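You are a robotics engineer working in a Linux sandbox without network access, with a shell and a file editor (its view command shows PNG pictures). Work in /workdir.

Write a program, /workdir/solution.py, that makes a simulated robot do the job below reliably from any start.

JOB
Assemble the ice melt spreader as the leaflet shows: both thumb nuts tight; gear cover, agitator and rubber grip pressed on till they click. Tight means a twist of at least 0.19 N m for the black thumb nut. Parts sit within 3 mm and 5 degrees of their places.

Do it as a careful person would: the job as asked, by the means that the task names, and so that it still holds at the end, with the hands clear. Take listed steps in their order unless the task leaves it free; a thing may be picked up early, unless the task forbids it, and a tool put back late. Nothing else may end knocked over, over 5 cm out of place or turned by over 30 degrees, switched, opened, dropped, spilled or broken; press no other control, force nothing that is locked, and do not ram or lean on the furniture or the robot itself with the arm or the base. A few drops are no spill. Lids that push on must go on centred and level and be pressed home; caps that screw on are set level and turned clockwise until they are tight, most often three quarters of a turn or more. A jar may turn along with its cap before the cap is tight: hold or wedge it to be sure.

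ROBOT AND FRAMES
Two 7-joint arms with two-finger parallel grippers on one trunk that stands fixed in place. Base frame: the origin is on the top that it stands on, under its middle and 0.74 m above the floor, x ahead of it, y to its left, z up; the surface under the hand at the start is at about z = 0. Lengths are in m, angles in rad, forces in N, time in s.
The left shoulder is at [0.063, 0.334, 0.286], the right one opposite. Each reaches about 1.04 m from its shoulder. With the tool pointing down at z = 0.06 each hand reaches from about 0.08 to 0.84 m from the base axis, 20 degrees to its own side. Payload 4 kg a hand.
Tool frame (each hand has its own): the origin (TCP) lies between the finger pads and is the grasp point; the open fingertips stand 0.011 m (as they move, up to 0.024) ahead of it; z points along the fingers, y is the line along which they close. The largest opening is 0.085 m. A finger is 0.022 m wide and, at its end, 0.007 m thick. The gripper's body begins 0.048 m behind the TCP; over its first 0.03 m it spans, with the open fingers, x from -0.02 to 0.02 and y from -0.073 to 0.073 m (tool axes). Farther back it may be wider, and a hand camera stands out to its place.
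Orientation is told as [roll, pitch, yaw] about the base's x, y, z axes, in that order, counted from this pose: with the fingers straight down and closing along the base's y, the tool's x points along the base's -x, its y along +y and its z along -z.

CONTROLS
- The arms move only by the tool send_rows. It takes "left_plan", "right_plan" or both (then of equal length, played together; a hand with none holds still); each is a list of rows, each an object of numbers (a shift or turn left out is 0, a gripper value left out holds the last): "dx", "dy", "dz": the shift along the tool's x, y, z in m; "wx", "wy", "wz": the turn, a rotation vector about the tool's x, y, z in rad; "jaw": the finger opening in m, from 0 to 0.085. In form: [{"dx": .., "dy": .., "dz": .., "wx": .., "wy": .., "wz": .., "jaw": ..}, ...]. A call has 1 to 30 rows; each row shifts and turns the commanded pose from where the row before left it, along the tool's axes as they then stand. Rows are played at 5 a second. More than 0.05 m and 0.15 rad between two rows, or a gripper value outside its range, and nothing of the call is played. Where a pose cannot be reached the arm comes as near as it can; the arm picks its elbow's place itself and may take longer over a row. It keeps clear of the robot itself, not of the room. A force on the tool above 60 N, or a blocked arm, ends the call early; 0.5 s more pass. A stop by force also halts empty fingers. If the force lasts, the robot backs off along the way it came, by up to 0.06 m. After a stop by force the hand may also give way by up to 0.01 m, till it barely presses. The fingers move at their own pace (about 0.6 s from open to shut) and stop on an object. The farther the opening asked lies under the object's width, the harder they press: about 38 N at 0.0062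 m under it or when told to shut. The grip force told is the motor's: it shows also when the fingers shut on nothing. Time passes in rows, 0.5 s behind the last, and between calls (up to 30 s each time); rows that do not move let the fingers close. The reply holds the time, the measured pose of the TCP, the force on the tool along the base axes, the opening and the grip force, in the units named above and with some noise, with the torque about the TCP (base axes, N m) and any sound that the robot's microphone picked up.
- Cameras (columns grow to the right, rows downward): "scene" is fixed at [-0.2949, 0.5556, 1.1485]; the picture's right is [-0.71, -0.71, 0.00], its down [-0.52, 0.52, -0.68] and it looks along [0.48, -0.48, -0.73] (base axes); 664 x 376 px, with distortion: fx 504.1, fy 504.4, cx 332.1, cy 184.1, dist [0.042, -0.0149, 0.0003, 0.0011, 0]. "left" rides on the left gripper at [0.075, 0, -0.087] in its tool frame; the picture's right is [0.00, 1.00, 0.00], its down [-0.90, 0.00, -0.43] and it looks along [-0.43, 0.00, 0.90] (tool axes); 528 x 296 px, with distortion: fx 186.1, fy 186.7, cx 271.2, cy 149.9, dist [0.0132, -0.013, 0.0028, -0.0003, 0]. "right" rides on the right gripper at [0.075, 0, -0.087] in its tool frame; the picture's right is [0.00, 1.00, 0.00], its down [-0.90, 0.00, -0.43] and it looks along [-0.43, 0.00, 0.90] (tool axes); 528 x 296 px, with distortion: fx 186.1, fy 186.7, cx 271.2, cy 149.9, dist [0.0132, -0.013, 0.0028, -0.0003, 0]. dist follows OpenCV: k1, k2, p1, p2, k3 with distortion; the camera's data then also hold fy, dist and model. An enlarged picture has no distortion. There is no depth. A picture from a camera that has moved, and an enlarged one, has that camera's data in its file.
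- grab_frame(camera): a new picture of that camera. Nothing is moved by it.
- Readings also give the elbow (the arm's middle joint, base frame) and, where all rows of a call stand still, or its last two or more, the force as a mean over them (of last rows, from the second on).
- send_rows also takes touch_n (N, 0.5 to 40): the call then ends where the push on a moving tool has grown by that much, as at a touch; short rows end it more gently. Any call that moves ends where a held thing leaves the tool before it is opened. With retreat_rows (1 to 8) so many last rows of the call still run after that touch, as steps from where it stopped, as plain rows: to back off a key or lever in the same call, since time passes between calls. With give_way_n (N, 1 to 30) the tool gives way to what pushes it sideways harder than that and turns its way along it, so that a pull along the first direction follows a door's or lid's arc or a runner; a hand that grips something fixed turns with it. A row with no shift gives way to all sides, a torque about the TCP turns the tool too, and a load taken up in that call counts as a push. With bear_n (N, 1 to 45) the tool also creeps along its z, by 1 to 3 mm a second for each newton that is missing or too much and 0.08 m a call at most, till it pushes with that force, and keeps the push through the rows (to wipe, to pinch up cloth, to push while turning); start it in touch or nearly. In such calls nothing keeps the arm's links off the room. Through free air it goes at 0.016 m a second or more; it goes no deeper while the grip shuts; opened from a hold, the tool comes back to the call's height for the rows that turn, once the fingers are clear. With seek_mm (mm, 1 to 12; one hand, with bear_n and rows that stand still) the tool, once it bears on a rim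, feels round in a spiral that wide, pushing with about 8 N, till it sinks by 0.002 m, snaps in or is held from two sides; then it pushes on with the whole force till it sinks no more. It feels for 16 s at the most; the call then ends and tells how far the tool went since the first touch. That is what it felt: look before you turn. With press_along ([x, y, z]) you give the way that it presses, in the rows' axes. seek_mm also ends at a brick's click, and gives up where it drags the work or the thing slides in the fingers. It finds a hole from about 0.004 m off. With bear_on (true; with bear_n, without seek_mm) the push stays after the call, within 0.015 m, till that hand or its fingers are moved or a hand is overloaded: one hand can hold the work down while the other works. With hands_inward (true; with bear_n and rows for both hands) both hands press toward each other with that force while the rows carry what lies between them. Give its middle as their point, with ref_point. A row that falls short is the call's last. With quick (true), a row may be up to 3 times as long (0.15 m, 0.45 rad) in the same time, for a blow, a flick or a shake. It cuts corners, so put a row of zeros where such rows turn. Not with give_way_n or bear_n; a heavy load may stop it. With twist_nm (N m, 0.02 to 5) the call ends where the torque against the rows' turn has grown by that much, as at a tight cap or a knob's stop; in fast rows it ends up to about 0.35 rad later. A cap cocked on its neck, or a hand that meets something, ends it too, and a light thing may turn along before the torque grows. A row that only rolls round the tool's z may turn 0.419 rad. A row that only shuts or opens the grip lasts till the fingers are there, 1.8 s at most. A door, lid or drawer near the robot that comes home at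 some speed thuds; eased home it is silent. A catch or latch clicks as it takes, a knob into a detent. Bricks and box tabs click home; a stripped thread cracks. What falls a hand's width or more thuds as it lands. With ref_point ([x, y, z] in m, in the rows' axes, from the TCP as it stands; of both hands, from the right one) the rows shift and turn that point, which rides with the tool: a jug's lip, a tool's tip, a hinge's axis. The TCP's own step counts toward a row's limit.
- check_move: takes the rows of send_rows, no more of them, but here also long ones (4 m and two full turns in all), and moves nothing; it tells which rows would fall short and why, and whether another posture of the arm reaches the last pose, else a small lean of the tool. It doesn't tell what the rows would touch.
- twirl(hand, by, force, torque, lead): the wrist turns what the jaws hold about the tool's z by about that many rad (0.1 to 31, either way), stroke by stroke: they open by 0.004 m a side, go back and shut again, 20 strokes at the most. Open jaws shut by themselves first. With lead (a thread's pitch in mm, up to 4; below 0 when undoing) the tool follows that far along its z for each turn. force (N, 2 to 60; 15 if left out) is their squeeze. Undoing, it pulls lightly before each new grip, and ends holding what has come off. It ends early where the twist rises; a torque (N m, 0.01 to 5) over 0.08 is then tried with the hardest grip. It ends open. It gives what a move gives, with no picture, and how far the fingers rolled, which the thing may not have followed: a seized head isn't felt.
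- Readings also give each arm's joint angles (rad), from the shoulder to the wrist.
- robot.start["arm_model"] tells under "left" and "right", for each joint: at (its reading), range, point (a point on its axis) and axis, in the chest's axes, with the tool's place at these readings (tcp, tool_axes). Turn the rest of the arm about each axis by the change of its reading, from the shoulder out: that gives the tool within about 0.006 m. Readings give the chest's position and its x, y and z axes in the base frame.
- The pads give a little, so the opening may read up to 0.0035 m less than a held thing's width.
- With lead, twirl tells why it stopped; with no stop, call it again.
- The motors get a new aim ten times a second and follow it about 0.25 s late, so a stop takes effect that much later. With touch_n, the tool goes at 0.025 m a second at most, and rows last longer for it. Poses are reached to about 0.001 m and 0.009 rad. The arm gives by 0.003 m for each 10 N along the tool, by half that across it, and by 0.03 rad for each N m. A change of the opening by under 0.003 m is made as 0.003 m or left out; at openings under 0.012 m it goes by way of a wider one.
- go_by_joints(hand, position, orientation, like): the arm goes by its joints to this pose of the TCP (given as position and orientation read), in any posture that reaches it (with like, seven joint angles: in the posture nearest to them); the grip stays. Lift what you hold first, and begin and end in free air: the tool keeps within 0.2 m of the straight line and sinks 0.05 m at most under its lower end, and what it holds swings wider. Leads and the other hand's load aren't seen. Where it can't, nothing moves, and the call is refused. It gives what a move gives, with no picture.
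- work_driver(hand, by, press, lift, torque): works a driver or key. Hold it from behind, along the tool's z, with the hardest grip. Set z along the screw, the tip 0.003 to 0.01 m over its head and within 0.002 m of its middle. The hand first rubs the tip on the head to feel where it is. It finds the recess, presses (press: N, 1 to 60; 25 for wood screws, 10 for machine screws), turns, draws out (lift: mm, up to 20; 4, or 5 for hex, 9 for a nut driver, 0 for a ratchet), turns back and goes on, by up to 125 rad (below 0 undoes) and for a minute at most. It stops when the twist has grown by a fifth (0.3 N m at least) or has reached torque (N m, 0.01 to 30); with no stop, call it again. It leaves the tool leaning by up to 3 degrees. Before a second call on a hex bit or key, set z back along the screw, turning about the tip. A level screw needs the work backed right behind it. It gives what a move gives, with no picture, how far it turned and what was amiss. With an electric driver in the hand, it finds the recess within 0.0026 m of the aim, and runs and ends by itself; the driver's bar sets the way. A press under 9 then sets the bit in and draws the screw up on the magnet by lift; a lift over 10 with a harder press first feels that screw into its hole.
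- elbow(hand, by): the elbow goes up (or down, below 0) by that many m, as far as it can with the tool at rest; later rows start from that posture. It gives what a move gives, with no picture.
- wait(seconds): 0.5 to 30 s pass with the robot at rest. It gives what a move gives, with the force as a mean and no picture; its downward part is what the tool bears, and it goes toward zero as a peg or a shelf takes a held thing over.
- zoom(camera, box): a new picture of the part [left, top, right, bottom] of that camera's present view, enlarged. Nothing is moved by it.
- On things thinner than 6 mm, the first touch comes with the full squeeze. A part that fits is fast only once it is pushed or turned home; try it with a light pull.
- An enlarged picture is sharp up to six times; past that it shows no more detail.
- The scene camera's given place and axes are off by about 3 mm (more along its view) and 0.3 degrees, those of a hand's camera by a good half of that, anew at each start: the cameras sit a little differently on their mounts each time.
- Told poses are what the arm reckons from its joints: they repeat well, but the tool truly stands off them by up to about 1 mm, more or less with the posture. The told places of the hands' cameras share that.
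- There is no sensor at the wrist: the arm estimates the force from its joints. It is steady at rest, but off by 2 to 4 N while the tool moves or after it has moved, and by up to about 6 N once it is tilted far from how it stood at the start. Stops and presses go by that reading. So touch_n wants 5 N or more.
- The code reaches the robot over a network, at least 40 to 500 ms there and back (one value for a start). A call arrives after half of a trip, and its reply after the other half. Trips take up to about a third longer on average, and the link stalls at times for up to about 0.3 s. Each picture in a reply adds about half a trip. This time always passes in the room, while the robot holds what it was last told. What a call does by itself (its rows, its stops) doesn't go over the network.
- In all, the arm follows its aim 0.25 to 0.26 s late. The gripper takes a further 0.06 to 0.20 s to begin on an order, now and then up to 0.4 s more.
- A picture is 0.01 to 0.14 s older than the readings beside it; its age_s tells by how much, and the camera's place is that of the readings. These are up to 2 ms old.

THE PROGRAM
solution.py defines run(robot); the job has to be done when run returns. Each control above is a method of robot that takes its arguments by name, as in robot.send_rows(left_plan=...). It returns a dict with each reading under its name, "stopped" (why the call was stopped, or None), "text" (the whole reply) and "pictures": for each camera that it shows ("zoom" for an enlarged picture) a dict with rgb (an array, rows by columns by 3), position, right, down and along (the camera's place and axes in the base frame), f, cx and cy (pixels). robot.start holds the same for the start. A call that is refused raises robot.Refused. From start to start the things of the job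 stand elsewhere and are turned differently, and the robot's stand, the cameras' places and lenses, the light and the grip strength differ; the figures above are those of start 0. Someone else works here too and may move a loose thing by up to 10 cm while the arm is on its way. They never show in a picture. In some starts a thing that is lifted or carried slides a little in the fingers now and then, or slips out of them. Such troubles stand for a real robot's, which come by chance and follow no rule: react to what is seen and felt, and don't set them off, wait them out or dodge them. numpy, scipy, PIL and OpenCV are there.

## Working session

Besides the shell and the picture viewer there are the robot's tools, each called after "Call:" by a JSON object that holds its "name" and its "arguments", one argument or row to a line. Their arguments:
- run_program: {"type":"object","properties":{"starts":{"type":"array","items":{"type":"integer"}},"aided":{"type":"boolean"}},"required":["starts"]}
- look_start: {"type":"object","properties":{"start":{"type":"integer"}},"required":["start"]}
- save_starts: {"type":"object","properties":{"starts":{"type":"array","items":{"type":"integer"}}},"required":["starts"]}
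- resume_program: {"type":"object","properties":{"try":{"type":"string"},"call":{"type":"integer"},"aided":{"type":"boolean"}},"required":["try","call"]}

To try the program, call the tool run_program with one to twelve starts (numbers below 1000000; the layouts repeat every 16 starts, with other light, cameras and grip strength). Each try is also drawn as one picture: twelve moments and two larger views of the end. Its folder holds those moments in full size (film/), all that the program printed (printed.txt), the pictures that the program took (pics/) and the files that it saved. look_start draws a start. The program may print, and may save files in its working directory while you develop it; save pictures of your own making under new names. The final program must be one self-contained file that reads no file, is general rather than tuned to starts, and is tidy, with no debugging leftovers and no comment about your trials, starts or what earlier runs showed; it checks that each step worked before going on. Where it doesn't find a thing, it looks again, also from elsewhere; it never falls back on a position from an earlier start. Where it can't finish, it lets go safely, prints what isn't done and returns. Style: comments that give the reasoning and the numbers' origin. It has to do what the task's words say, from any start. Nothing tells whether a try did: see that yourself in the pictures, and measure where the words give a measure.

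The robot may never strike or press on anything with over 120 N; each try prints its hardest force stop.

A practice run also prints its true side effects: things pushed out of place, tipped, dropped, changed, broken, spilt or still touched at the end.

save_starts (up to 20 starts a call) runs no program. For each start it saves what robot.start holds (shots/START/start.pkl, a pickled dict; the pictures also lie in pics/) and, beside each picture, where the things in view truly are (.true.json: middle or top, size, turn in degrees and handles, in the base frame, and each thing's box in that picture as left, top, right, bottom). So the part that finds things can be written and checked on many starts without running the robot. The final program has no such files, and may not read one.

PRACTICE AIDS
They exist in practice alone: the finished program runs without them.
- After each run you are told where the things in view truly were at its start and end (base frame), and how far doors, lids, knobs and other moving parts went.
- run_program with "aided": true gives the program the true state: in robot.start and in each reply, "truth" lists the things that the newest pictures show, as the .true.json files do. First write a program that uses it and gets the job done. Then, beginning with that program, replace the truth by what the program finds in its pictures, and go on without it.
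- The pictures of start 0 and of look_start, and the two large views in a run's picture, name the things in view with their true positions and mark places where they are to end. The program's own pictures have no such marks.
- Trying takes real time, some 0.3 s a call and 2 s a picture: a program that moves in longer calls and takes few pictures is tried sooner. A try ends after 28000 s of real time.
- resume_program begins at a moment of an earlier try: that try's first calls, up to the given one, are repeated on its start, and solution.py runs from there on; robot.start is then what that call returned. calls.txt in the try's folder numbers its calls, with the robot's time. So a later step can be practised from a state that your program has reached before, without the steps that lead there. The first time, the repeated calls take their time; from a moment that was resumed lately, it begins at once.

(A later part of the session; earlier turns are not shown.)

```bash
cd /workdir; for d in runs/08[034]_start*; do grep -h -A400 -n 'idle' $d/log.txt | grep -v '^[0-9]*-  \[' | awk -v d=${d: -3} '/grip .* idle/{l=$0; sub(/^[0-9]*[:-]/,"",l); w=1; next} w&&/ body s/{print d, l, "| turn", $NF; w=0}'; done | sed 's/twists//; s/0\././g' | awk '{t=$NF; if (t>3||t<-3||NF>17) print}' | cut -c1-150; echo; cat runs/08[034]_start*/log.txt | grep -c idle
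```

```text
343 grip 38 idle .07  .16 .18 .18 .20 .27 .18 .18 .08 .33 .39 Fz 4 | turn -1.2
343 grip 39 idle -.05  .12 .11 .26 .19 .14 .11 .33 .30 Fz 3 | turn -2.7
349 grip 43 idle .13  .21 .12 .11 -.05 .08 .20 .15 .30 .45 Fz 6 | turn -21.2
353 grip 40 idle -.01  .13 .26 .16 .18 .28 .27 Fz 6 | turn -9.1
353 grip 40 idle .03  .03 .06 .09 .16 .51 Fz 6 | turn -5.6
355 grip 41 idle .07  .12 .01 .34 .34 Fz 7 | turn -5.0
362 grip 37 idle .18  .10 .02 .07 .12 .25 .22 .20 .37 Fz 4 | turn -.4
363 grip 36 idle .17  -.21 -.18 -.14 .06 .27 .22 .12 -.10 -.34 .06 .35 .31 Fz 3 | turn -2.7
365 grip 32 idle -.02  .18 .19 .14 .10 .11 .06 .05 .18 .15 .14 .01 .02 -.09 -.06 .03 .09 Fz 4 | turn 12.8
368 grip 42 idle -.14  .14 .07 .28 .18 .24 Fz 5 | turn -7.6

67
```

```bash
cd /workdir; grep -B36 -A6 'idle' runs/084_start365/log.txt | grep '^  \[' | tail -32 | cut -c1-110
```

```text
  [358] t728 l send_rows {'touch_n': 8} p 238.9 -349.6 143.1 F -2 0 -0 Tz 0.04 w 38.7  
  [359] t729 l send_rows  p 239.0 -349.6 143.3 F -0 2 2 Tz -0.01 w 38.7  
  [360] t730 l send_rows  p 239.0 -349.5 143.0 F -0 0 1 Tz -0.11 w 38.7  
  [361] t730 l send_rows  p 238.9 -349.5 143.0 F -1 0 1 Tz -0.02 w 38.7  
  [362] t731 l send_rows  p 238.9 -349.5 142.8 F -1 0 1 Tz -0.04 w 38.7  
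  [363] t732 l send_rows  p 238.9 -349.5 142.8 F -1 -2 0 Tz 0.00 w 38.7  
  [364] t733 l send_rows  p 238.6 -349.5 142.8 F -1 -1 2 Tz 0.05 w 38.7  
  [365] t734 l send_rows  p 239.2 -349.1 142.9 F -1 3 3 Tz 0.07 w 25.7  
  [366] t736 l send_rows  p 239.3 -349.4 142.9 F -1 4 6 Tz 0.06 w 25.7  
  [367] t736 l send_rows  p 239.3 -349.5 142.8 F -1 2 7 Tz 0.16 w 25.1  
  [368] t737 l send_rows  p 239.6 -349.6 142.7 F -1 2 4 Tz 0.17 w 25.1  
  [369] t738 l send_rows  p 239.7 -349.5 142.7 F 0 2 5 Tz 0.12 w 25.1  
  [370] t739 l send_rows  p 239.8 -349.9 142.7 F 1 2 6 Tz 0.08 w 25.1  
  [371] t740 l send_rows  p 240.0 -349.5 142.7 F -1 2 5 Tz 0.09 w 25.1  
  [372] t740 l send_rows  p 240.3 -349.2 142.7 F 1 2 5 Tz 0.04 w 25.1  
  [373] t741 l send_rows  p 240.2 -349.6 142.7 F 0 2 5 Tz 0.03 w 25.1  
  [374] t742 l send_rows  p 240.5 -349.5 142.7 F 1 1 5 Tz 0.16 w 25.1  
  [375] t743 l send_rows  p 240.7 -349.5 142.7 F 2 -1 4 Tz 0.13 w 25.1  
  [376] t744 l send_rows  p 240.8 -349.6 142.7 F 0 2 4 Tz 0.12 w 25.1  
  [377] t744 l send_rows  p 240.9 -349.6 142.7 F 1 1 6 Tz -0.01 w 25.1  
  [378] t745 l send_rows  p 241.1 -349.6 142.7 F 2 1 5 Tz 0.00 w 25.1  
  [379] t746 l send_rows  p 241.0 -349.6 142.7 F 2 0 6 Tz -0.11 w 25.1  
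  [380] t747 l send_rows  p 241.1 -349.6 142.7 F 2 1 4 Tz -0.08 w 25.1  
  [381] t748 l send_rows  p 241.3 -349.8 142.6 F 2 -1 4 Tz 0.01 w 25.1  
  [382] t748 l send_rows  p 240.8 -349.8 142.6 F 2 -1 4 Tz 0.07 w 25.1  
  [383] t749 l send_rows  p 240.8 -349.9 142.6 F 1 -1 4 Tz 0.09 w 25.1  
  [384] t750 l send_rows  p 240.7 -349.9 142.6 F 2 -1 1 Tz 0.10 w 25.1  
  [385] t752 l send_rows  p 238.8 -349.9 142.5 F -1 1 3 Tz 0.01 w 39.1  
  [386] t756 l send_rows  p 238.9 -349.1 142.3 F 1 -1 2 Tz 0.00 w 39.1  
  [387] t767 l twirl {'by': np.float64(1.7070000000000003), 'force': 12, 'torque': 0.08, 'lead': 1.25} p 240.3
  [388] t768 l send_rows  p 240.3 -349.3 143.4 F 1 -1 -0 Tz 0.01 w 38.4  
  [389] t770 l send_rows  p 240.7 -349.2 143.4 F -1 -2 0 Tz 0.05 w 38.4  
```

```bash
cd /workdir && cat src/i_steps.py
```

```text
# ---------------------------------------------------------------- taking a part and putting it in

PITCH = 1.25 * MM   # the studs are M8
TIGHT = 0.23        # N m: the 0.19 asked for, and the noise in the mean of three readings


class Bench(Planner):
    """The assembling of the spreader."""

    def __init__(self, robot):
        super().__init__(robot)
        self.busy = self.hands[0]       # the hand that has worked last

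    # -- measuring the assembly

    def fit_body(self, views, radius=5 * MM, without=None):
        """Finds the assembly anew in close views. The table's height is free, as each posture errs."""
        shape, others = self.assembly(without), [(without.shape, without.pose)] if without else []
        freedom = np.array([3 * MM, 3 * MM, 0.5 * MM, 0.002, 0.002, 0.03])
        level = upright(*self.body.pose[:2, 3], heading(self.body.pose))
        # Close pictures may show little more than the part in the hand, and then they prove nothing.
        if support(views, shape, level, others)[1] < 50:
            return
        # It shows three quarters of its edges as a rule. With fewer, it may have been pushed farther.
        share, T = 0, level
        for radius, spins in ((radius, np.array([0, -1, 1]) * radius / 0.1), (30 * MM, np.arange(-8, 9) * 3 * DEG)):
            if share < 0.68:
                found = locate(views, shape, level, freedom, lambda T: T @ shift(z=0.06), radius, spins, others)
                share, T = found if found[0] > share + 0.05 else (share, T)
        note('body', share, T, level, views, shape, others)  # DEV
        latest, count = support(views[-2:], shape, T, others)
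        if share < SURE or (count > 50 and latest < SURE):
            self.body.lost = True
            raise Trouble('the spreader body is not where it was')
        self.set_body(T)

    def look_at_body(self, hand, point):
        """A picture of the whole assembly, and a closer one of the place around point."""
        outline = apply(self.body.pose, self.assembly().outline())
        return [hand.look(outline, 5 * MM), hand.look(point, 30 * MM)]

    def fit_spindle(self, views):
        """The spindle stands loose in its bushing, so its lean is measured for itself."""
        spindle = self.parts[0]
        others = [(self.assembly(spindle), self.body.pose)]
        pivot = self.body.pose @ shift(z=30 * MM)
        fits = []
        for x, y in grid(0.05, 0.025)[:, :2] if len(self.mounted()) < 3 else [(0, 0)]:
            guess = nudge(self.body.pose @ spindle.seat, (0, 0, 0, x, y, 0), pivot)
            T = refine(views, spindle.shape, guess, (0.2 * MM, 0.2 * MM, 0.3 * MM, 0.02, 0.02, 0), pivot, others)
            fits.append((support(views, spindle.shape, T, others)[0], T))
        share, T = max(fits, key=lambda fit: fit[0])
        note('spindle', share, T, self.body.pose @ spindle.seat, views, spindle.shape, others, (0, 0, 0.117))  # DEV
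        if share > SURE:
            spindle.pose, spindle.fitted = T, inv(self.body.pose) @ T

    # -- taking

    def fit_part(self, part, views, radius):
        spins = np.array([0, -1, 1]) * radius / 0.08 if part.period or lean(part.pose) > 0.1 else (0.0,)
        others = self.around(part, part.centre())
        T = locate(views, part.shape, part.pose, part.freedom(), part.fit_frame, radius, spins, others)[1]
        note(part.name, support(views, part.shape, T, others)[0], T, part.pose, views, part.shape, others)  # DEV
        if support(views[-1:], part.shape, T, others)[0] < SURE:
            part.lost = True
            raise Trouble(f'the {part.name} is not where it was')
        part.pose = T
        # Closer by, the fingers hide the ends by which a part differs from its look-alike.
        if radius > 10 * MM and part.fitted is None:
            part.pose = self.right_way_round(part, part.shape, views, T, others)
            if part.pose is not T:
                raise Trouble(f'the {part.name} lies the other way round')

    def grip(self, hand, part, grasp):
        """Goes down on a part, looking at it from three heights, and shuts the fingers on it."""
        hand.travel(raised(part.pose @ grasp.pose, HOVER), [part.pose @ grasp.pose])
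        views = []
        for height, radius in ((HOVER, 14 * MM), (0.035, 4 * MM), (0.0, 2 * MM)):
            if height == HOVER:
                hand.calibrate()
                hand.jaws(part.opening(grasp))
            elif height > 0:
                hand.reach(raised(part.pose @ grasp.pose, height))
            else:
                hand.reach(part.pose @ grasp.pose, step=4 * MM, within=0.8 * MM)
            views = views[-1:] + [hand.look(apply(part.pose, part.outline), radius + 4 * MM)]
            self.fit_part(part, views, radius)
        hand.jaws(max(grasp.width - 9 * MM, 0))
        say(f'width {hand.width / MM:.1f} of {grasp.width / MM:.1f}')  # DEV
        if not hand.jaw + 1.2 * MM < hand.width < grasp.width + 3 * MM:
            part.lost = True
            raise Trouble(f'the {part.name} is not between the fingers')

    def take(self, hand, part, grasp):
        """Grips a part and finds how it sits in the fingers."""
        self.grip(hand, part, grasp)
        # The fingers bring what they grip to their middle, and it still stands as high as before.
        hold = inv(hand.tool) @ part.pose
        part.pose = hand.tool @ shift(y=-(hold @ grasp.pose)[1, 3]) @ hold
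        hand.held, hand.hold, hand.grasp, part.fitted = part, inv(hand.tool) @ part.pose, grasp, None
        views = [hand.look(apply(part.pose, part.outline), 5 * MM).bare()]
        freedom, others = (1 * MM, 1 * MM, 0.1 * MM, 0.01, 0.01, 0.05), self.around(part, part.centre())
        T = refine(views, hand.held_shape(), part.pose, freedom, part.fit_frame(part.pose), others)
        note('gripped', support(views, hand.held_shape(), T, self.around(part, part.centre()))[0], T, part.pose, views, hand.held_shape(), self.around(part, part.centre()), axes=hand.tool)  # DEV
        hand.hold = hand.first_hold = inv(hand.tool) @ T

    def lift(self, hand):
        hand.move(raised(hand.aim, 0.02), step=5 * MM)
        hand.move(raised(hand.aim, HOVER - 0.02))

    def fit_hold(self, hand, views=()):
        """Measures how the part sits in the fingers. One camera cannot tell a shift along its line of
        sight, so the fit keeps to the hold known so far unless the part has plainly slid or swung down."""
        part = hand.held
        hand.settle()
        known, shape = hand.tool @ hand.first_hold, hand.held_shape()
        views = [view.bare() for view in (hand.look(apply(known, part.outline), 10 * MM), *views)]
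        others = [(self.assembly(), self.body.pose)]
        pads = hand.tool @ shift(z=fingertip(hand.width) - 5 * MM)
        frame = shift(*pads[:3, 3])
        freedom = (0.3 * MM, 0.3 * MM, 1.5 * MM, 0.02, 0.02, 0.04)
        down = unit(pads[2, 1] * pads[:3, 1] - UP)
        swings = [nudge(known, (0, 0, 0, 0, angle, 0), pads) for angle in np.arange(-7, 8) * 3 * DEG]
        slid = sweep(views[:1], shape, swings, np.arange(-8, 22)[:, None] * MM * down, 1.5 * MM, others)
        fits = [refine(views, shape, T, freedom, frame, others) for _, T in [(0, known)] + slid]
        shares = [support(views, shape, T, others)[0] for T in fits]
        best = int(np.argmax(np.array(shares) + 0.1 * (np.arange(len(fits)) == 0)))
        note('hold' + ' SLID' * (best > 0), shares[best], fits[best], known, views, shape, others, axes=hand.tool)  # DEV
        if shares[best] < SURE:
            raise Askew(f'the {part.name} is askew in the fingers')
        part.pose, hand.hold = fits[best], inv(hand.tool) @ fits[best]
        if best > 0:
            hand.first_hold = hand.hold

    # -- putting in

    def target(self, part, seat):
        """The point on the assembly that the part meets first."""
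        return apply(self.body.pose, seat[:3, 3] + part.guides[0] * UP + 24 * MM * UP * (part.name == 'gear cover'))

    def viewpoint(self, hand, part, seat):
        """A pose near the one over the seat from which the camera sees past the part in the hand."""
        over = raised(self.body.pose @ seat @ inv(hand.hold), self.over_seat(part, seat))
        spot = self.target(part, seat)
        ring = spot + grid(12 * MM, 4 * MM)
        toward = unit((spot - hand.camera(over, hand.width).eye) * (1, 1, 0))
        across = np.cross(UP, toward)
        options = []
        for ahead, side, up in itertools.product((0, 0.02, 0.04, 0.06, 0.08), (0, -0.03, 0.03), (0.005, 0.03, 0.06)):
            T = shift(*(ahead * toward + side * across + up * UP)) @ over
            seen = hand.camera(T, hand.width, hand.load()).clear(ring).mean()
            options.append((0.3 * (1 - seen) + ahead + 1.5 * abs(side) + up, T))
        for _, T in sorted(options, key=lambda option: option[0]):
            q = hand.arm.solve(T, 0.15)
            if q is not None and hand.clearance(q, hand.width, load=(part, hand.hold)) > 4 * MM:
                return T
        raise Trouble(f'there is no room to look at the place of the {part.name}')

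    def bring(self, hand, part, seat):
        """Carries the part to a little above its first guide, measuring both on the way."""
        hand.travel(self.viewpoint(hand, part, seat), [self.body.pose @ seat @ inv(hand.hold)])
        self.fit_hold(hand)
        if not part.usable(hand.hold):
            raise Askew(f'the {part.name} has slid in the fingers')
        views = self.look_at_body(hand, self.target(part, seat))
        self.fit_body(views, 12 * MM)
        if part.on_spindle:
            self.fit_spindle(views)
        hand.reach(raised(self.body.pose @ seat @ inv(hand.hold), self.over_seat(part, seat)))
        if self.over_seat(part, seat) > part.guides[0] + 0.03:
            hand.reach(raised(self.body.pose @ seat @ inv(hand.hold), part.guides[0] + 0.02))
        views += self.look_at_body(hand, self.target(part, seat))
        self.fit_body(views, 2 * MM)
        if part.on_spindle:
            self.fit_spindle(views)

    def sight(self, hand):
        """Measures the assembly and the part in the same pictures, so that the camera's errors drop out."""
        part = hand.held
        hand.settle()
        views = [hand.look(apply(self.body.pose, self.assembly().outline()), 5 * MM),
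                 hand.look(apply(part.pose, part.outline), 20 * MM)]
        self.fit_body(views, 2 * MM)
        self.fit_hold(hand, views)

    def height(self, hand, seat):
        """How far the part in the hand is above its seat."""
        return hand.held.pose[2, 3] - (self.body.pose @ seat)[2, 3]

    def lower(self, hand, depth, force=6, step=1.5 * MM):
        """Goes down by depth or till the part touches. Tells whether it touched."""
        return bool(hand.move(raised(hand.aim, -depth), step=step, touch_n=force)['stopped'])

    def goal(self, part, seat, guide):
        """The part's pose where it meets this guide; the first may be the top of the leaning spindle."""
        T = raised(self.body.pose @ seat, guide)
        if part.on_spindle and guide == part.guides[0]:
            T[:2, 3] = apply(self.parts[0].pose, (0, 0, 117 * MM))[:2]
        return T

    def show(self, hand, part, seat, guide, label):  # DEV
        G = self.goal(part, seat, guide); B = self.body.pose[:3, :3]  # DEV
        say(f'{label} h {self.height(hand, seat) / MM:.1f} off {f1(((part.pose - G)[:3, 3] @ B)[:2])} rot {f1(rotvec(part.pose @ inv(G)) @ B, 1 / DEG)}')  # DEV

    def pass_guide(self, hand, part, seat, guide):
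        """Brings the part past a guide. Where it lands on it, it is lifted and tried a little aside."""
        for attempt, aside in enumerate(part.asides(guide)):
            goal = shift(*self.body.pose[:3, :3] @ aside) @ self.goal(part, seat, guide)
            hand.reach(raised(goal, 2.5 * MM) @ inv(hand.hold), step=3 * MM, point=hand.hold[:3, 3], within=0.4 * MM)
            self.lower(hand, 2.5 * MM + part.dip, force=6 + 2 * (attempt > 1), step=0.8 * MM)
            self.show(hand, part, seat, guide, f'  {guide / MM:.0f} ' + ('touch' if hand.reply['stopped'] else 'free'))  # DEV
            through = guide - part.dip + 2 * MM
            # A nut does not slip over its stud: its thread starts at the very top.
            if isinstance(part, Nut):
                return
            # The crank is held so far from its collars that it swivels in the fingers before a touch is felt.
            if isinstance(part, Crank) or (attempt % 3 == 0 and self.height(hand, seat) >= through):
                self.sight(hand)
                self.show(hand, part, seat, guide, '  seen')  # DEV
            if self.height(hand, seat) < through:
                return
        part.lead = 0.0     # it may be the wrong way round after all
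        raise Trouble(f'the {part.name} does not go on')

    def hook_on(self, hand, cover, seat):
        """The cover's skirt has 0.3 mm of play on the gearbox, less than the arm can aim. So it is tipped
        by 3 degrees, its low corner is hooked over the gearbox's and drawn against it, which lines the two
        up, and then it is swung level."""
        for side in (-1, 1) * 3:
            out = unit(np.array([-1.0, side, 0]))       # the crank's gear keeps the spindle from leaning to +x
            tip = turn(*np.cross(UP, out) * 3 * DEG)
            # Heights and offsets in mm: over the corner, 0.8 mm past its top, drawn in, and level.
            way = (11, 1.7, tip), (5.2, 1.7, tip), (5.2, -1, tip), (1.5, -1, np.eye(4))
            start, *moves = (raised(self.body.pose @ seat, height * MM) @ shift(*out * aside * MM) @ T @ inv(hand.hold)
                             for height, aside, T in way)
            hand.reach(start, step=3 * MM, point=hand.hold[:3, 3], within=0.5 * MM, force=18)
            for T in moves:
                hand.move(T, step=0.6 * MM, still=1, touch_n=16)
            self.show(hand, cover, seat, 6 * MM, '  hooked')  # DEV
            if cover.clicked or self.height(hand, seat) < 4.4 * MM:
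                return
            hand.move(raised(hand.aim, 7 * MM), step=2 * MM)
            self.sight(hand)
        raise Trouble(f'the {cover.name} does not go on')

    def put_in(self, hand, part, seat):
        """Threads the part over its guides."""
        self.bring(hand, part, seat)
        for guide in part.guides:
            if self.height(hand, seat) > guide + 0.03:
                self.lower(hand, self.height(hand, seat) - guide - 8 * MM, step=3 * MM)
                self.sight(hand)
                self.show(hand, part, seat, guide, '  seen')  # DEV
            if isinstance(part, Cover) and guide == part.guides[1]:
                self.hook_on(hand, part, seat)
            else:
                self.pass_guide(hand, part, seat, guide)

    def put_home(self, hand, part, seat):
        """Brings the part down onto its seat, presses or screws it fast, and lets go.
        Gives the height above the seat at which it was felt to stop."""
< truncated lines 265-269 >
...DEV
        for force in (20, 33, 40) if part.clicks else ():
            if not part.clicked:
                self.lower(hand, self.height(hand, seat) + 0.014, force)
                hand.move(hand.tool, still=1)
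                self.show(hand, part, seat, 0, f"pressed {force} {part.clicked}")  # DEV
        felt = self.height(hand, seat)
        hand.held, part.fitted = None, inv(self.body.pose) @ part.pose
        if isinstance(part, Nut):
            self.screw_down(hand, part)
        else:
            hand.jaws(hand.width + 7 * MM)
        hand.move(raised(hand.aim, 0.01), step=5 * MM)
        hand.move(raised(hand.aim, 0.05))
        return felt

    def measure(self, hand, part, seat, sure=SURE):
        """Finds a part that has been let go at or somewhat above its seat. Gives its offset from that."""
        views = self.look_at_body(hand, part.centre())
        self.fit_body(views, without=part)
        others, goal = [(self.assembly(part), self.body.pose)], self.body.pose @ seat
        spins = [spun(goal, angle, goal[:3, 3]) for angle in np.arange(-3, 4) * 4 * DEG * part.stands]
        heights = np.arange(0, part.guides[0] + 3 * MM, MM)[:, None] * UP
        guesses = sweep(views, part.shape, spins, heights, 1.5 * MM, others, 2)
        fits = [refine(views, part.shape, T, (0.7 * MM, 0.7 * MM, 2 * MM, 0.03, 0.03, 0.1), part.fit_frame(T), others)
                for T in [goal, *part.misses(goal), *(guess for _, guess in guesses)]]
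        share, T = max(((support(views, part.shape, T, others)[0] + 0.03 * (T is fits[0]), T) for T in fits), key=FIRST)
        note('check', share, T, goal, views, part.shape, others, axes=self.body.pose)  # DEV
        if share < sure:
            part.fall()
            raise Trouble(f'the {part.name} is not at its place')
        part.pose, part.fitted, part.lost, part.fallen = T, inv(self.body.pose) @ T, False, False
        return (T - goal)[:3, 3], rotvec(T @ inv(goal))

    # -- the thumb nuts

    def screw_down(self, hand, nut):
        """Runs the nut down its stud, some six turns, and tightens it."""
        first = heading(hand.aim @ DOWN) + nut.swing
        for _ in range(8):
            # One short stroke at a time keeps the elbow and the camera within the room that was planned for.
            for _ in range(6):
                stroke = hand.room_to_roll(wrap(heading(hand.aim @ DOWN) - first) + 2 * nut.swing)
                # With this light squeeze the fingers slip on a seated nut before they could turn the body along.
                reply = hand.call('twirl', hand=hand.name, by=stroke, force=12, torque=0.08, lead=PITCH / MM)
                stopped, hand.aim = reply['stopped'], hand.tool
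                hand.jaws(nut.width + 14 * MM)
                hand.move(hand.aim @ turn(z=wrap(heading(hand.aim @ DOWN) - first)))
                if stopped:
                    break
            height = self.measure(hand, nut, nut.seat)[0][2]
            say(f"twirled {str(stopped)[:40]} h {height / MM:.1f} q {f1(hand.q, 1, 2)}")  # DEV
            if height > nut.guides[0] + 2 * MM:
                raise Trouble(f'the {nut.name} has not caught its thread')
            axis = raised(self.body.pose @ nut.seat, max(height, 0))[:3, 3]
            hand.room_to_roll(2 * nut.swing)
            hand.reach(upright(*axis[:2], first, axis[2]) @ pinch(0, nut.width, nut.tips + 1), within=0.6 * MM)
            if height < (4 * MM if stopped else 0.5 * MM) and self.tighten(hand, nut):
                return
        raise Trouble(f'the {nut.name} does not get tight')

    def tighten(self, hand, nut):
        """Turns the nut on with the hardest grip, and tells whether the twist has reached TIGHT.

        Under a slow twist the body creeps round on the table, whereas it stands up to brisk strokes of
        0.4 N m, the more so as the hand bears down on it by 3 mm. The twist is read at rest after each
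        stroke, as it is too noisy while the arm moves; by then it has eased, so the reading errs low."""

        def stroke():
            hand.move(hand.aim @ turn(z=0.099))
            return hand.twist

        idle, twists = np.mean([stroke() for _ in range(6)]), []
        hand.jaws(0)
        if hand.width < nut.width - 5 * MM:
            raise Trouble(f'the {nut.name} is not between the fingers')
        hand.move(raised(hand.aim, -3 * MM), step=1.5 * MM)
        # Weak fingers slip and bite again on each of the nut's 12 lobes; 16 strokes pass three of those.
        while len(twists) < 16 and np.sum(twists[-3:]) < 3 * TIGHT:
            twists.append(stroke() - idle)
        stroke()        # one more, for good measure
        say(f'grip {hand.reply[hand.name + "_finger_force"]:.0f} idle {idle:.2f} twists', f1(twists, 1, 2), f'Fz {hand.force[2]:.0f}')  # DEV
        hand.move(raised(hand.aim, 3 * MM), step=1.5 * MM)
        hand.jaws(nut.width + 14 * MM)
        hand.move(hand.aim @ turn(z=-0.099 * len(twists)))
        return np.sum(twists[-3:]) >= 3 * TIGHT or np.mean(sorted(twists)[-6:]) >= TIGHT

    # -- the whole job

    def set_down(self, hand, T):
        """Puts the part in the hand down on the table at the pose T."""
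        part, planned = hand.held, T @ inv(hand.hold)
        hand.travel(raised(planned, HOVER), [planned])
        with contextlib.suppress(Askew):
            self.fit_hold(hand)
        # The hand makes up for a swing of the part only if it has room; else the part tips as it touches down.
        goal = T @ inv(hand.hold)
        if hand.line_clearance([hand.aim, raised(goal, 15 * MM), goal], hand.width + 16 * MM) < 0:
            goal = raised(planned, max(-apply(planned @ hand.hold, part.corners)[:, 2].min(), 0))
        hand.reach(raised(goal, 15 * MM))
        self.lower(hand, 30 * MM)
        tipped = part.tipped(part.pose)
        part.pose, hand.held = part.lying(part.pose), None
        hand.jaws(hand.width + 16 * MM)
        hand.move(raised(hand.aim, HOVER))
        # On its side it may roll or tip, and a part that has been righted may yet be upside down.
        if part.fallen or tipped > 8 * DEG:
            part.fall()
            self.rise(hand)

    def drag(self, part):
        """Draws a part out of a corner that leaves no room for the fingers, with their shut tips set on its top."""
        hand, T, way = self.dragging(part)
        say(f'== {part.name}: dragged by {hand.name}, tilt {lean(T @ DOWN) / DEG:.0f} way {f1(way)}')  # DEV
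        self.busy, before = hand, part.centre()
        hand.travel(raised(T, HOVER), [T])
        hand.calibrate()
        self.fit_part(part, [hand.look(apply(part.pose, part.outline), 18 * MM)], 14 * MM)
        T = shift(*part.centre() - before) @ T
        part.pose = shift(*way) @ part.pose
        part.fall()
        hand.jaws(0)
        hand.reach(raised(T, 8 * MM))
        if self.lower(hand, 16 * MM):
            hand.move(shift(*way) @ hand.aim, step=3 * MM, bear_n=6, press_along=(-hand.tool[2, :3]).tolist())
        hand.move(raised(hand.aim, 0.02), step=5 * MM)
        self.rise(hand)

    def carry(self, part, hand, grasp, T):
        say(f'== {part.name}: carried by {hand.name}, tilts {lean(part.pose @ grasp.pose @ DOWN) / DEG:.0f} {lean(T @ grasp.pose @ DOWN) / DEG:.0f} w {grasp.width / MM:.0f} cost {grasp.cost:.1f} to {f1(T[:2, 3], n=0)} lean {lean(part.pose) / DEG:.0f} -> {lean(T) / DEG:.0f}')  # DEV
        self.busy = hand
        self.take(hand, part, grasp._replace(fits=False))
        self.lift(hand)
        self.set_down(hand, T)

    def put_aside(self, hand):
        """Frees a hand of its part, on whatever free spot it reaches."""
        part, takes = hand.held, [(0, hand, hand.grasp._replace(pose=inv(hand.hold)))]
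        self.passages.clear()
        # If the part has slid up or swung, the fingertips reach the table first, and it is let go just above.
        for rest, height in itertools.product(part.stages(part.pose), (0, 6 * MM, 12 * MM)):
            for options in filter(None, self.put_downs(part, takes, raised(rest, height))):
                return self.set_down(hand, options[0][-1])
        raise Trouble(f'there is no room to put the {part.name} down')

    def push_body(self, hand, grasp, T):
        self.grip(hand, self.body, grasp)
        hand.move(T @ inv(self.body.pose) @ hand.aim, step=4 * MM, touch_n=20)
        self.set_body(hand.tool @ inv(grasp.pose))
        hand.jaws(self.body.opening(grasp))
        self.lift(hand)
        self.fit_body(self.look_at_body(hand, self.body.centre()), 12 * MM)

    def fetch(self, part):
        """Takes a part up with the hand and the grasp that put it in best."""
        for _ in range(4):
            if part.fallen:
                righting = self.righting(part)
                if righting:
                    self.carry(part, *righting)
                else:
                    self.drag(part)
                self.find([part])
        self.passages.clear()
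        cost, hand, grasp = (0, None, None) if part.fallen else self.plan(part, part.pose)
        # Setting a part down and taking it anew is worth it where the hand would lean far.
        awkward = cost > AWKWARD and not part.is_on()
        detour = awkward and (self.detour(part, EASY) or self.detour(part, min(cost - 1, 9)))
        if detour:
            self.carry(part, *detour)
            self.passages.clear()
            cost, hand, grasp = self.plan(part, part.pose)
        if hand is None:
            if part.fitted is None and not self.takes(part, part.pose, part.grasps()):
                self.drag(part)
            raise Trouble(f'no hand can bring the {part.name} to its place')
        say(f'== {part.name}: {hand.name}, tilt {np.degrees(lean(part.pose @ grasp.pose @ DOWN)):.0f} cost {cost:.1f}')  # DEV
        self.busy = hand
        self.take(hand, part, grasp)

    def install(self, part):
        """One attempt at a part, from wherever it is: on the table, in a hand, or not quite in its place."""
        self.find([self.body])
        # A part that slips right over its seat falls onto it.
        if part.lost and part.fallen and norm((inv(self.body.pose) @ part.pose - part.seat)[:2, 3]) < 10 * MM:
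            with contextlib.suppress(Trouble):
                part.pose = self.body.pose @ self.nearest_seat(part)
                self.measure(self.busy, part, self.nearest_seat(part), part.plain)
        self.find([part, self.body])
        push = None if self.body.placed else self.better_stand()
        if push:
            self.busy = push[0]
            self.push_body(*push)
        self.body.placed = True
        was_on = part.is_on()
        if not self.busy.held:
            self.fetch(part)
        hand = self.busy
        cost, seat = self.best_seat(hand, part, hand.grasp)
        if was_on:
            seat = self.nearest_seat(part)
            angle = rotvec(self.body.pose @ seat @ inv(part.pose))[2] if part.period else 0
            hand.move(spun(hand.aim, angle, part.pose[:3, 3]), touch_n=8)
        elif cost == np.inf:
            raise Askew(f'the {part.name} cannot be put in as it is held')
        else:
            self.lift(hand)
            self.put_in(hand, part, seat)
        felt = self.put_home(hand, part, seat)
        offset, turned = self.measure(hand, part, seat)
        say(f'checked {f1(offset)} rot {f1(turned, 1 / DEG)}')  # DEV
        if part.clicks and not part.clicked:
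            raise Trouble(f'the {part.name} has not clicked')
        # Touch tells the height to 2 mm and a look from above to 3 mm, whereas a part that has caught
        # on something stands at least 6 mm too high.
        if not (part.clicked or min(felt, offset[2]) < 3 * MM and offset[2] < 6 * MM and norm(offset[:2]) < 2.5 * MM):
            raise Trouble(f'the {part.name} is not home')
        # Five degrees are allowed. From 2.8 on it is worth one try to do better, if the hand has room.
        self.passages.clear()
        angle = abs(turned[2]) if part.period else 0
        if angle > 4 * DEG or angle > 2.8 * DEG and not was_on and self.plan(part, part.pose)[1]:
            raise Trouble(f'the {part.name} is turned')
        part.fitted = seat
        if part is self.parts[0]:
            part.set_shape(spindle_shape(faces=()))
        hand.jaws(WIDE)

    def rise(self, hand):
        """Takes a hand straight up out of its work, letting go of all but a part that it carries."""
        hand.settle()
        hand.aim = hand.tool
        if hand.held and hand.held.clicked:
            hand.held.fitted, hand.held = inv(self.body.pose) @ hand.held.pose, None
        if not hand.held:
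            hand.jaws(hand.width + 8 * MM)
        if hand.way_back is not None:
            back, hand.way_back = hand.way_back, None
            hand.move(back, step=0.01, touch_n=15)
        for _ in range(8):
            free = hand.clearance(hand.q, hand.width, load=hand.cargo()) > 0.04 and hand.tool[2, 3] > 0.2
            # The arm stays under the shelf.
            up = raised(hand.aim, 0.04)
            if free or hand.arm.solve(up, 0.05) is None or hand.free_share(inv(hand.aim) @ up, 10 * MM) < 1:
                break
            hand.move(raised(hand.aim, 0.04), step=0.01)
        if not hand.held:
            hand.jaws(WIDE)

    def fit(self, part):
        """Gets a part into its place; after each mishap it goes on from what is then seen."""
        trouble = None
        for attempt in range(12):
            try:
                if trouble:
                    self.rise(self.busy)
                    self.mishaps[self.busy, part] = min(2 * self.mishaps[self.busy, part] + 0.4, 5)
                    if self.busy.held and (isinstance(trouble, Askew) or attempt % 2 == 0 or not self.busy.grasp.fits):
                        self.put_aside(self.busy)
                return self.install(part)
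            except Trouble as found:
                trouble = found
                print(f'Mishap: {trouble}.')
                log('MISHAP', trouble, traceback.format_exc())  # DEV
        raise trouble

    def withdraw(self):
        """Leaves the hands empty and clear of the work."""
        hand = self.busy
        with contextlib.suppress(Trouble):
            self.rise(hand)
            if hand.held:
                self.put_aside(hand)
        with contextlib.suppress(Trouble):
            if hand.held:
                self.lower(hand, hand.tool[2, 3], step=5 * MM)
                hand.held = None
            self.rise(hand)


def run(robot):
    bench = Bench(robot)
    STATE['bench'] = bench; load_truth(robot)  # DEV
    left = list(bench.parts)
    try:
        bench.find_leaflet()
        bench.search(bench.missing(), apply(bench.leaflet.pose, (-0.35, 0, 0)))
        while left:
            bench.fit(left[0])
            left.pop(0)
    except Trouble as trouble:
        print(f'Given up, as {trouble}. Not fitted: {", ".join(part.name for part in left)}.')
    else:
        print('The spreader is assembled.')
    bench.withdraw()
```

```bash
cd /workdir && cat src/h_plan.py; cat /tmp/dry1.txt | tail -45; ps aux | grep dry | head
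```

```text
# ---------------------------------------------------------------- choosing hands and grasps

EASY, AWKWARD = 2.5, 3.5        # costs of a plan; a hand that leans by 30 degrees costs 2
MIDDLE = np.array([0.4, 0, 0])  # halfway along the reach of both hands


def least_distance(things, points):
    return min(thing.shape.distance(apply(inv(thing.pose), points)).min() for thing in things)


class Planner(Table):
    """Finds the ways in which the parts can be moved without the hands touching anything else."""

    def __init__(self, robot):
        super().__init__(robot)
        self.passages = {}
        self.mishaps = collections.Counter()        # by hand and part; a hand that has failed costs more

    def over_seat(self, part, seat):
        """How far above its seat a part hangs clear of all that stands under it."""
        own, below = apply(seat, part.outline), self.assembly(part).outline()
        near = cdist(below[:, :2], own[:, :2]).min(1) < 20 * MM
        return max(below[near, 2].max() - own[:, 2].min(), part.guides[0]) + 12 * MM

    def passage(self, hand, T, height, jaw, skip, swing=0.0):
        """A cost for going down to the tool pose T from this height above it, and for rolling to and fro
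        there by swing; infinite without room."""
        key = (hand, skip, round(height, 3), round(jaw, 3), (np.round(T, 4) + 0.0).tobytes())
        if key not in self.passages:
            q = hand.arm.solve(T, 0.2)
            room = -1 if q is None else hand.line_clearance([raised(T, height), T], jaw, [skip])
            for angle in (swing, -swing) if swing and room >= 0 else ():
                room = min(room, *(hand.clearance(posture, jaw + 8 * MM, [skip], avoid=hand.other.shoulder)
                                   - (abs(posture[6]) > 2.7) for posture in hand.arm.following(q, turn(z=angle))))
            # Under 8 mm of room costs extra, and so does rolling with the wrist far from its middle.
            self.passages[key] = np.inf if room < 0 else (strain(hand, q) + max(0.0, 1 - room / 0.008)
                                                          + 0.15 * swing * q[6] ** 2)
        return self.passages[key]

    def take_cost(self, hand, part, T, grasp):
        return self.passage(hand, T @ grasp.pose, HOVER, part.opening(grasp), part)

    def best_seat(self, hand, part, grasp):
        """Of the part's equal seats, the one that the hand reaches best with this grasp, and its cost."""
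        height, jaw = self.over_seat(part, part.seat) + 5 * MM, grasp.width + 6 * MM
        return min(((self.passage(hand, self.body.pose @ seat @ grasp.pose, height, jaw, part, part.swing), seat)
                    for seat in part.seats()), key=FIRST)

    def nearest_seat(self, part):
        return min(part.seats(), key=lambda seat: norm(rotvec(inv(self.body.pose @ seat) @ part.pose)))

    def plan(self, part, T, limit=np.inf):
        """The cost, the hand and the grasp with which the part goes best to its seat, from the pose T if given."""
        best = (limit, None, None)
        for grasp, hand in itertools.product(sorted(part.grasps(), key=lambda grasp: grasp.cost), self.hands):
            cost = grasp.cost + self.mishaps[hand, part]
            if cost < best[0] and grasp.fits:
                cost += 0 if T is None else 0.5 * self.take_cost(hand, part, T, grasp)
                if cost < best[0]:
                    best = min(best, (cost + self.best_seat(hand, part, grasp)[0], hand, grasp), key=FIRST)
        return best

    def free_spots(self, part):
        """Empty places on the table between the things on it, first those that both hands reach well."""
        known = [thing for thing in self.room.things if thing.pose is not None]
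        table = hull([thing.centre()[:2] for thing in known] + [point[:2] for point in self.top(-0.1)])
        spots, others = [], [thing for thing in known if thing is not part]
        for x, y, _ in grid(0.36, 0.04) + MIDDLE:
            room = least_distance(others, [(x, y, 0.01), (x, y, 0.1)])
            if room > part.radius + 0.012 and cv2.pointPolygonTest(table, (x, y), False) > 0:
                spots.append((norm((x, y, 0) - MIDDLE) - 3 * min(room - part.radius, 0.05), np.array([x, y, 0])))
        return [spot for _, spot in sorted(spots, key=FIRST)]

    def takes(self, part, T, grasps):
        """The few best ways (cost, hand, grasp) to take the part from the pose T."""
        takes = [(grasp.cost + self.mishaps[hand, part] + self.take_cost(hand, part, T, grasp), hand, grasp)
                 for grasp in grasps for hand in self.hands]
        return sorted([take for take in takes if take[0] < np.inf], key=FIRST)[:6]

    def put_downs(self, part, takes, rest):
        """For each free spot, the ways (cost, hand, grasp, pose) to put the part down there after these
        takes, so that it lies as it does at the pose rest."""
        for spot in self.free_spots(part)[:25] if takes else []:
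            options = []
            for angle in np.arange(12) * 30 * DEG:
                T = shift(*spot) @ turn(z=angle) @ shift(*-part.centre(rest) * (1, 1, 0)) @ rest
                options.append((*min(((c + self.take_cost(h, part, T, g), h, g) for c, h, g in takes), key=FIRST), T))
            yield sorted([option for option in options if option[0] < np.inf], key=FIRST)

    def detour(self, part, limit):
        """A hand, a grasp and a place to put the part down, from where it goes in at a cost below limit."""
        # Where it has landed close beside something, it may have to be taken off the middle of the pads.
        edgewise = (Grasp(shift(*by * MM * unit(np.cross(T[:3, 1], part.pose[2, :3]))) @ T, width,
                          cost + abs(by) / 4, fits)
                    for T, width, cost, fits in part.grasps() for by in (4, -4, 7, -7, 9, -9))
        takes = self.takes(part, part.pose, part.grasps()) or self.takes(part, part.pose, edgewise)
        for options in self.put_downs(part, takes, part.lying(part.pose)):
            for _, hand, grasp, T in options[:12 if part.period or not part.stands else 1]:
                if self.plan(part, T, limit)[1]:
                    return hand, grasp, T
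        return None

    def righting(self, part):
        """A hand, a grasp and a place to put a fallen part down, so that it lies as usual or nearer to that.
        Where it doesn't yet, a hand has to have room for the next turn."""
        self.passages.clear()
        for rest in part.stages(part.pose):
            takes, final = self.takes(part, part.pose, part.turning(part.pose, rest)), part.outcome(rest) < 0.2
            stages = [] if final or not takes else part.stages(rest)[:-1]
            onward = [grasp for stage in stages for grasp in part.turning(rest, stage)]
            for options in itertools.islice(self.put_downs(part, takes, rest), 8):
                for _, hand, grasp, T in options:
                    if final or self.takes(part, T, onward):
                        return hand, grasp, T
        return None

    def dragging(self, part):
        """A hand, its pose with the shut fingertips on the part's top, and a shift of 5 cm into the open."""
        points, others = apply(part.pose, part.bulk), [thing for thing in self.known() if thing is not part]
        top = points[points[:, 2] > points[:, 2].max() - 2 * MM]
        top = np.r_[min(top, key=lambda point: norm(point - top.mean(0)))[:2], points[:, 2].max()]

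        def room(way):
            return least_distance(others, points[:200] + way)

        least = min(room(0) + MM, 5 * MM)
        ways = [way for way in (turn(z=angle)[:3, 0] * 0.05 for angle in np.arange(24) * 15 * DEG)
                if all(room(way * share) > least for share in (0.2, 0.45, 0.7, 1))]
        # Fingers that lean touch with their lower corner.
        poses = {tilt: turn(y=tilt * DEG) @ DOWN @ shift(np.sign(tilt) * PAD, 0, -fingertip(0))
                 for tilt in (0, 15, -15, 30, -30)}
        for way in sorted(ways, key=lambda way: 0.2 * norm((top + way - MIDDLE)[:2]) - min(room(way), 0.04))[:4]:
            options = []
            for yaw, tilt, hand in itertools.product(np.arange(12) * 30 * DEG, poses, self.hands):
                ends = [shift(*at) @ turn(z=yaw) @ poses[tilt] for at in (top, top + way)]
                cost = abs(tilt) / 15 + sum(self.passage(hand, T, HOVER, 0.0, part) for T in ends)
                options.append((cost, hand, ends[0]))
            cost, hand, T = min(options, key=FIRST)
            if cost < np.inf:
                return hand, T, way
        if part.fallen:
            part.fall()     # its pose may be mistaken
        raise Trouble(f'no hand can get at the {part.name}')

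    def hardest(self, T, limit):
        """The highest cost of putting any part in, if the bare body stood at T."""
        home, poses, worst = self.body.pose, [part.pose for part in self.parts], 0
        self.body.pose = T
        self.passages.clear()
        for part in self.parts:
            worst = max(worst, self.plan(part, None, limit)[0]) if worst < limit else worst
            part.fitted, part.pose = part.seat, T @ part.seat
        for part, before in zip(self.parts, poses):
            part.fitted, part.pose = None, before
        self.body.pose = home
        self.passages.clear()
        return worst

    def better_stand(self):
        """A hand, a grasp and a pose to push the bare body to, if it stands so close to an arm that a
        part is awkward to put in. The smallest push that helps is taken."""
        body, others = self.body, [thing for thing in self.known() if thing is not self.body]
        cost = self.hardest(body.pose, 9)
        if cost < AWKWARD:
            return None
        takes = [(g.cost + self.passage(h, body.pose @ g.pose, HOVER, body.opening(g), None), h, g)
                 for g in body.grasps() for h in self.hands]
        pushes = itertools.product(grid(45 * MM, 15 * MM), np.array([0, -25, 25, -50, 50]) * DEG)
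        best = None
        for offset, angle in sorted(pushes, key=lambda push: norm(push[0]) + 0.03 * abs(push[1])):
            T = shift(*offset) @ spun(body.pose, angle, body.centre())
            swept = np.vstack([apply(between(body.pose, T, share), body.outline) for share in (0.3, 0.6, 1)])
            if cost > EASY and least_distance(others, swept) > 10 * MM:
                effort, hand, grasp = min(((c + self.take_cost(h, body, T, g), h, g) for c, h, g in takes), key=FIRST)
                found = self.hardest(T, cost - 0.5) if effort < np.inf else cost
                if found < cost - 0.5:
                    cost, best = found, (hand, grasp, T)
        say('stand', cost, best and (best[0].name, f1((best[2] - body.pose)[:2, 3]), wrap(heading(best[2]) - heading(body.pose)) / DEG))  # DEV
        return best
10 stand 12 body 222 -221 -142 ok max 2.2 push {'MISHAP the right arm finds no free way @ fit install put_in put_in bring travel': 1} 88s
11 stand 2 body 354 -189 111 ok max 2.5   23s
12 stand 9 body 291 -154 7 ok max 1.7   29s
13 stand 14 body 241 -235 26 ok max 2.5 push  57s
14 stand 2 body 213 -170 -120 ok max 2.0 push  59s
15 stand 14 body 387 -135 -145 ok max 2.5   25s
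16 stand 8 body 272 -74 57 ok max 3.3   24s
17 stand 11 body 247 160 139 ok max 1.9 push  23s
18 stand 14 body 286 -150 -117 ok max 1.8   20s
19 stand 9 body 351 -66 -107 ok max 2.9   19s
20 stand 14 body 311 -284 -5 ok max 3.1   24s
21 stand 4 body 288 -94 18 ok max 2.8   20s
22 stand 12 body 375 -157 36 ok max 3.3  {'MISHAP the right arm finds no free way @ fit install fetch take grip grip travel': 3} 48s
23 stand 0 body 395 -219 65 ok max 1.9   25s
24 stand 6 body 413 225 -159 ok max 1.9   26s
25 stand 8 body 365 -138 -152 FAIL hopper deck: the right arm finds no free way max 1.2  {'MISHAP the right arm finds no free way @ fit install put_in put_in bring travel': 7, 'MISHAP the right arm finds no free way @ fit put_aside set_down set_down travel': 5} 374s
26 stand 13 body 373 -488 -152 ok max 2.4   41s
27 stand 0 body 388 -234 98 ok max 3.4   23s
28 stand 10 body 252 -73 118 ok max 1.6   22s
29 stand 14 body 305 -203 -40 ok max 2.1   31s
30 stand 1 body 377 58 66 ok max 2.4   19s
31 stand 8 body 261 -34 -20 ok max 2.0   21s
32 stand 14 body 406 -214 129 ok max 1.4   18s
33 stand 14 body 436 -283 -179 ok max 2.2   21s
34 stand 1 body 360 -23 -168 ok max 2.1   20s
35 stand 1 body 364 -184 -2 ok max 3.1   26s
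36 stand 6 body 380 203 -81 ok max 2.0   23s
37 stand 2 body 374 -113 -38 ok max 1.8  {'TIGHT ROLL 0.8': 1} 19s
38 stand 3 body 359 8 20 ok max 2.1   18s
39 stand 15 body 284 57 -61 ok max 2.0   23s
40 stand 8 body 359 -3 135 ok max 1.8   16s
41 stand 10 body 281 -103 -111 ok max 1.9   21s
42 stand 1 body 359 24 11 ok max 1.2   19s
43 stand 8 body 389 -104 17 ok max 2.4  {'TIGHT ROLL 0.6': 1, 'MISHAP the left arm has no room to move @ fit install put_home screw_down move': 1} 22s
44 stand 10 body 325 -84 131 ok max 2.0   20s
45 stand 14 body 319 -167 -30 ok max 2.2   22s
46 stand 8 body 267 -35 -3 ok max 1.2  {'TIGHT ROLL 0.8': 1} 19s
47 stand 1 body 431 -16 -128 ok max 1.4   18s
48 stand 2 body 271 -112 -11 ok max 2.2  {'TIGHT ROLL 0.8': 1} 54s
49 stand 0 body 394 -246 -2 ok max 3.2 push  26s
50 stand 12 body 291 -133 -60 ok max 1.7   21s
51 stand 6 body 241 254 -157 ok max 2.7 push  36s
52 stand 15 body 235 196 -8 ok max 2.2   35s
53 stand 12 body 310 -183 -165 ok max 3.1   26s
54 stand 4 body 324 -103 -78 ok max 2.0   29s
agent    15473  0.0  0.0   4320  2668 ?        S    06:45   0:00 grep dry
```

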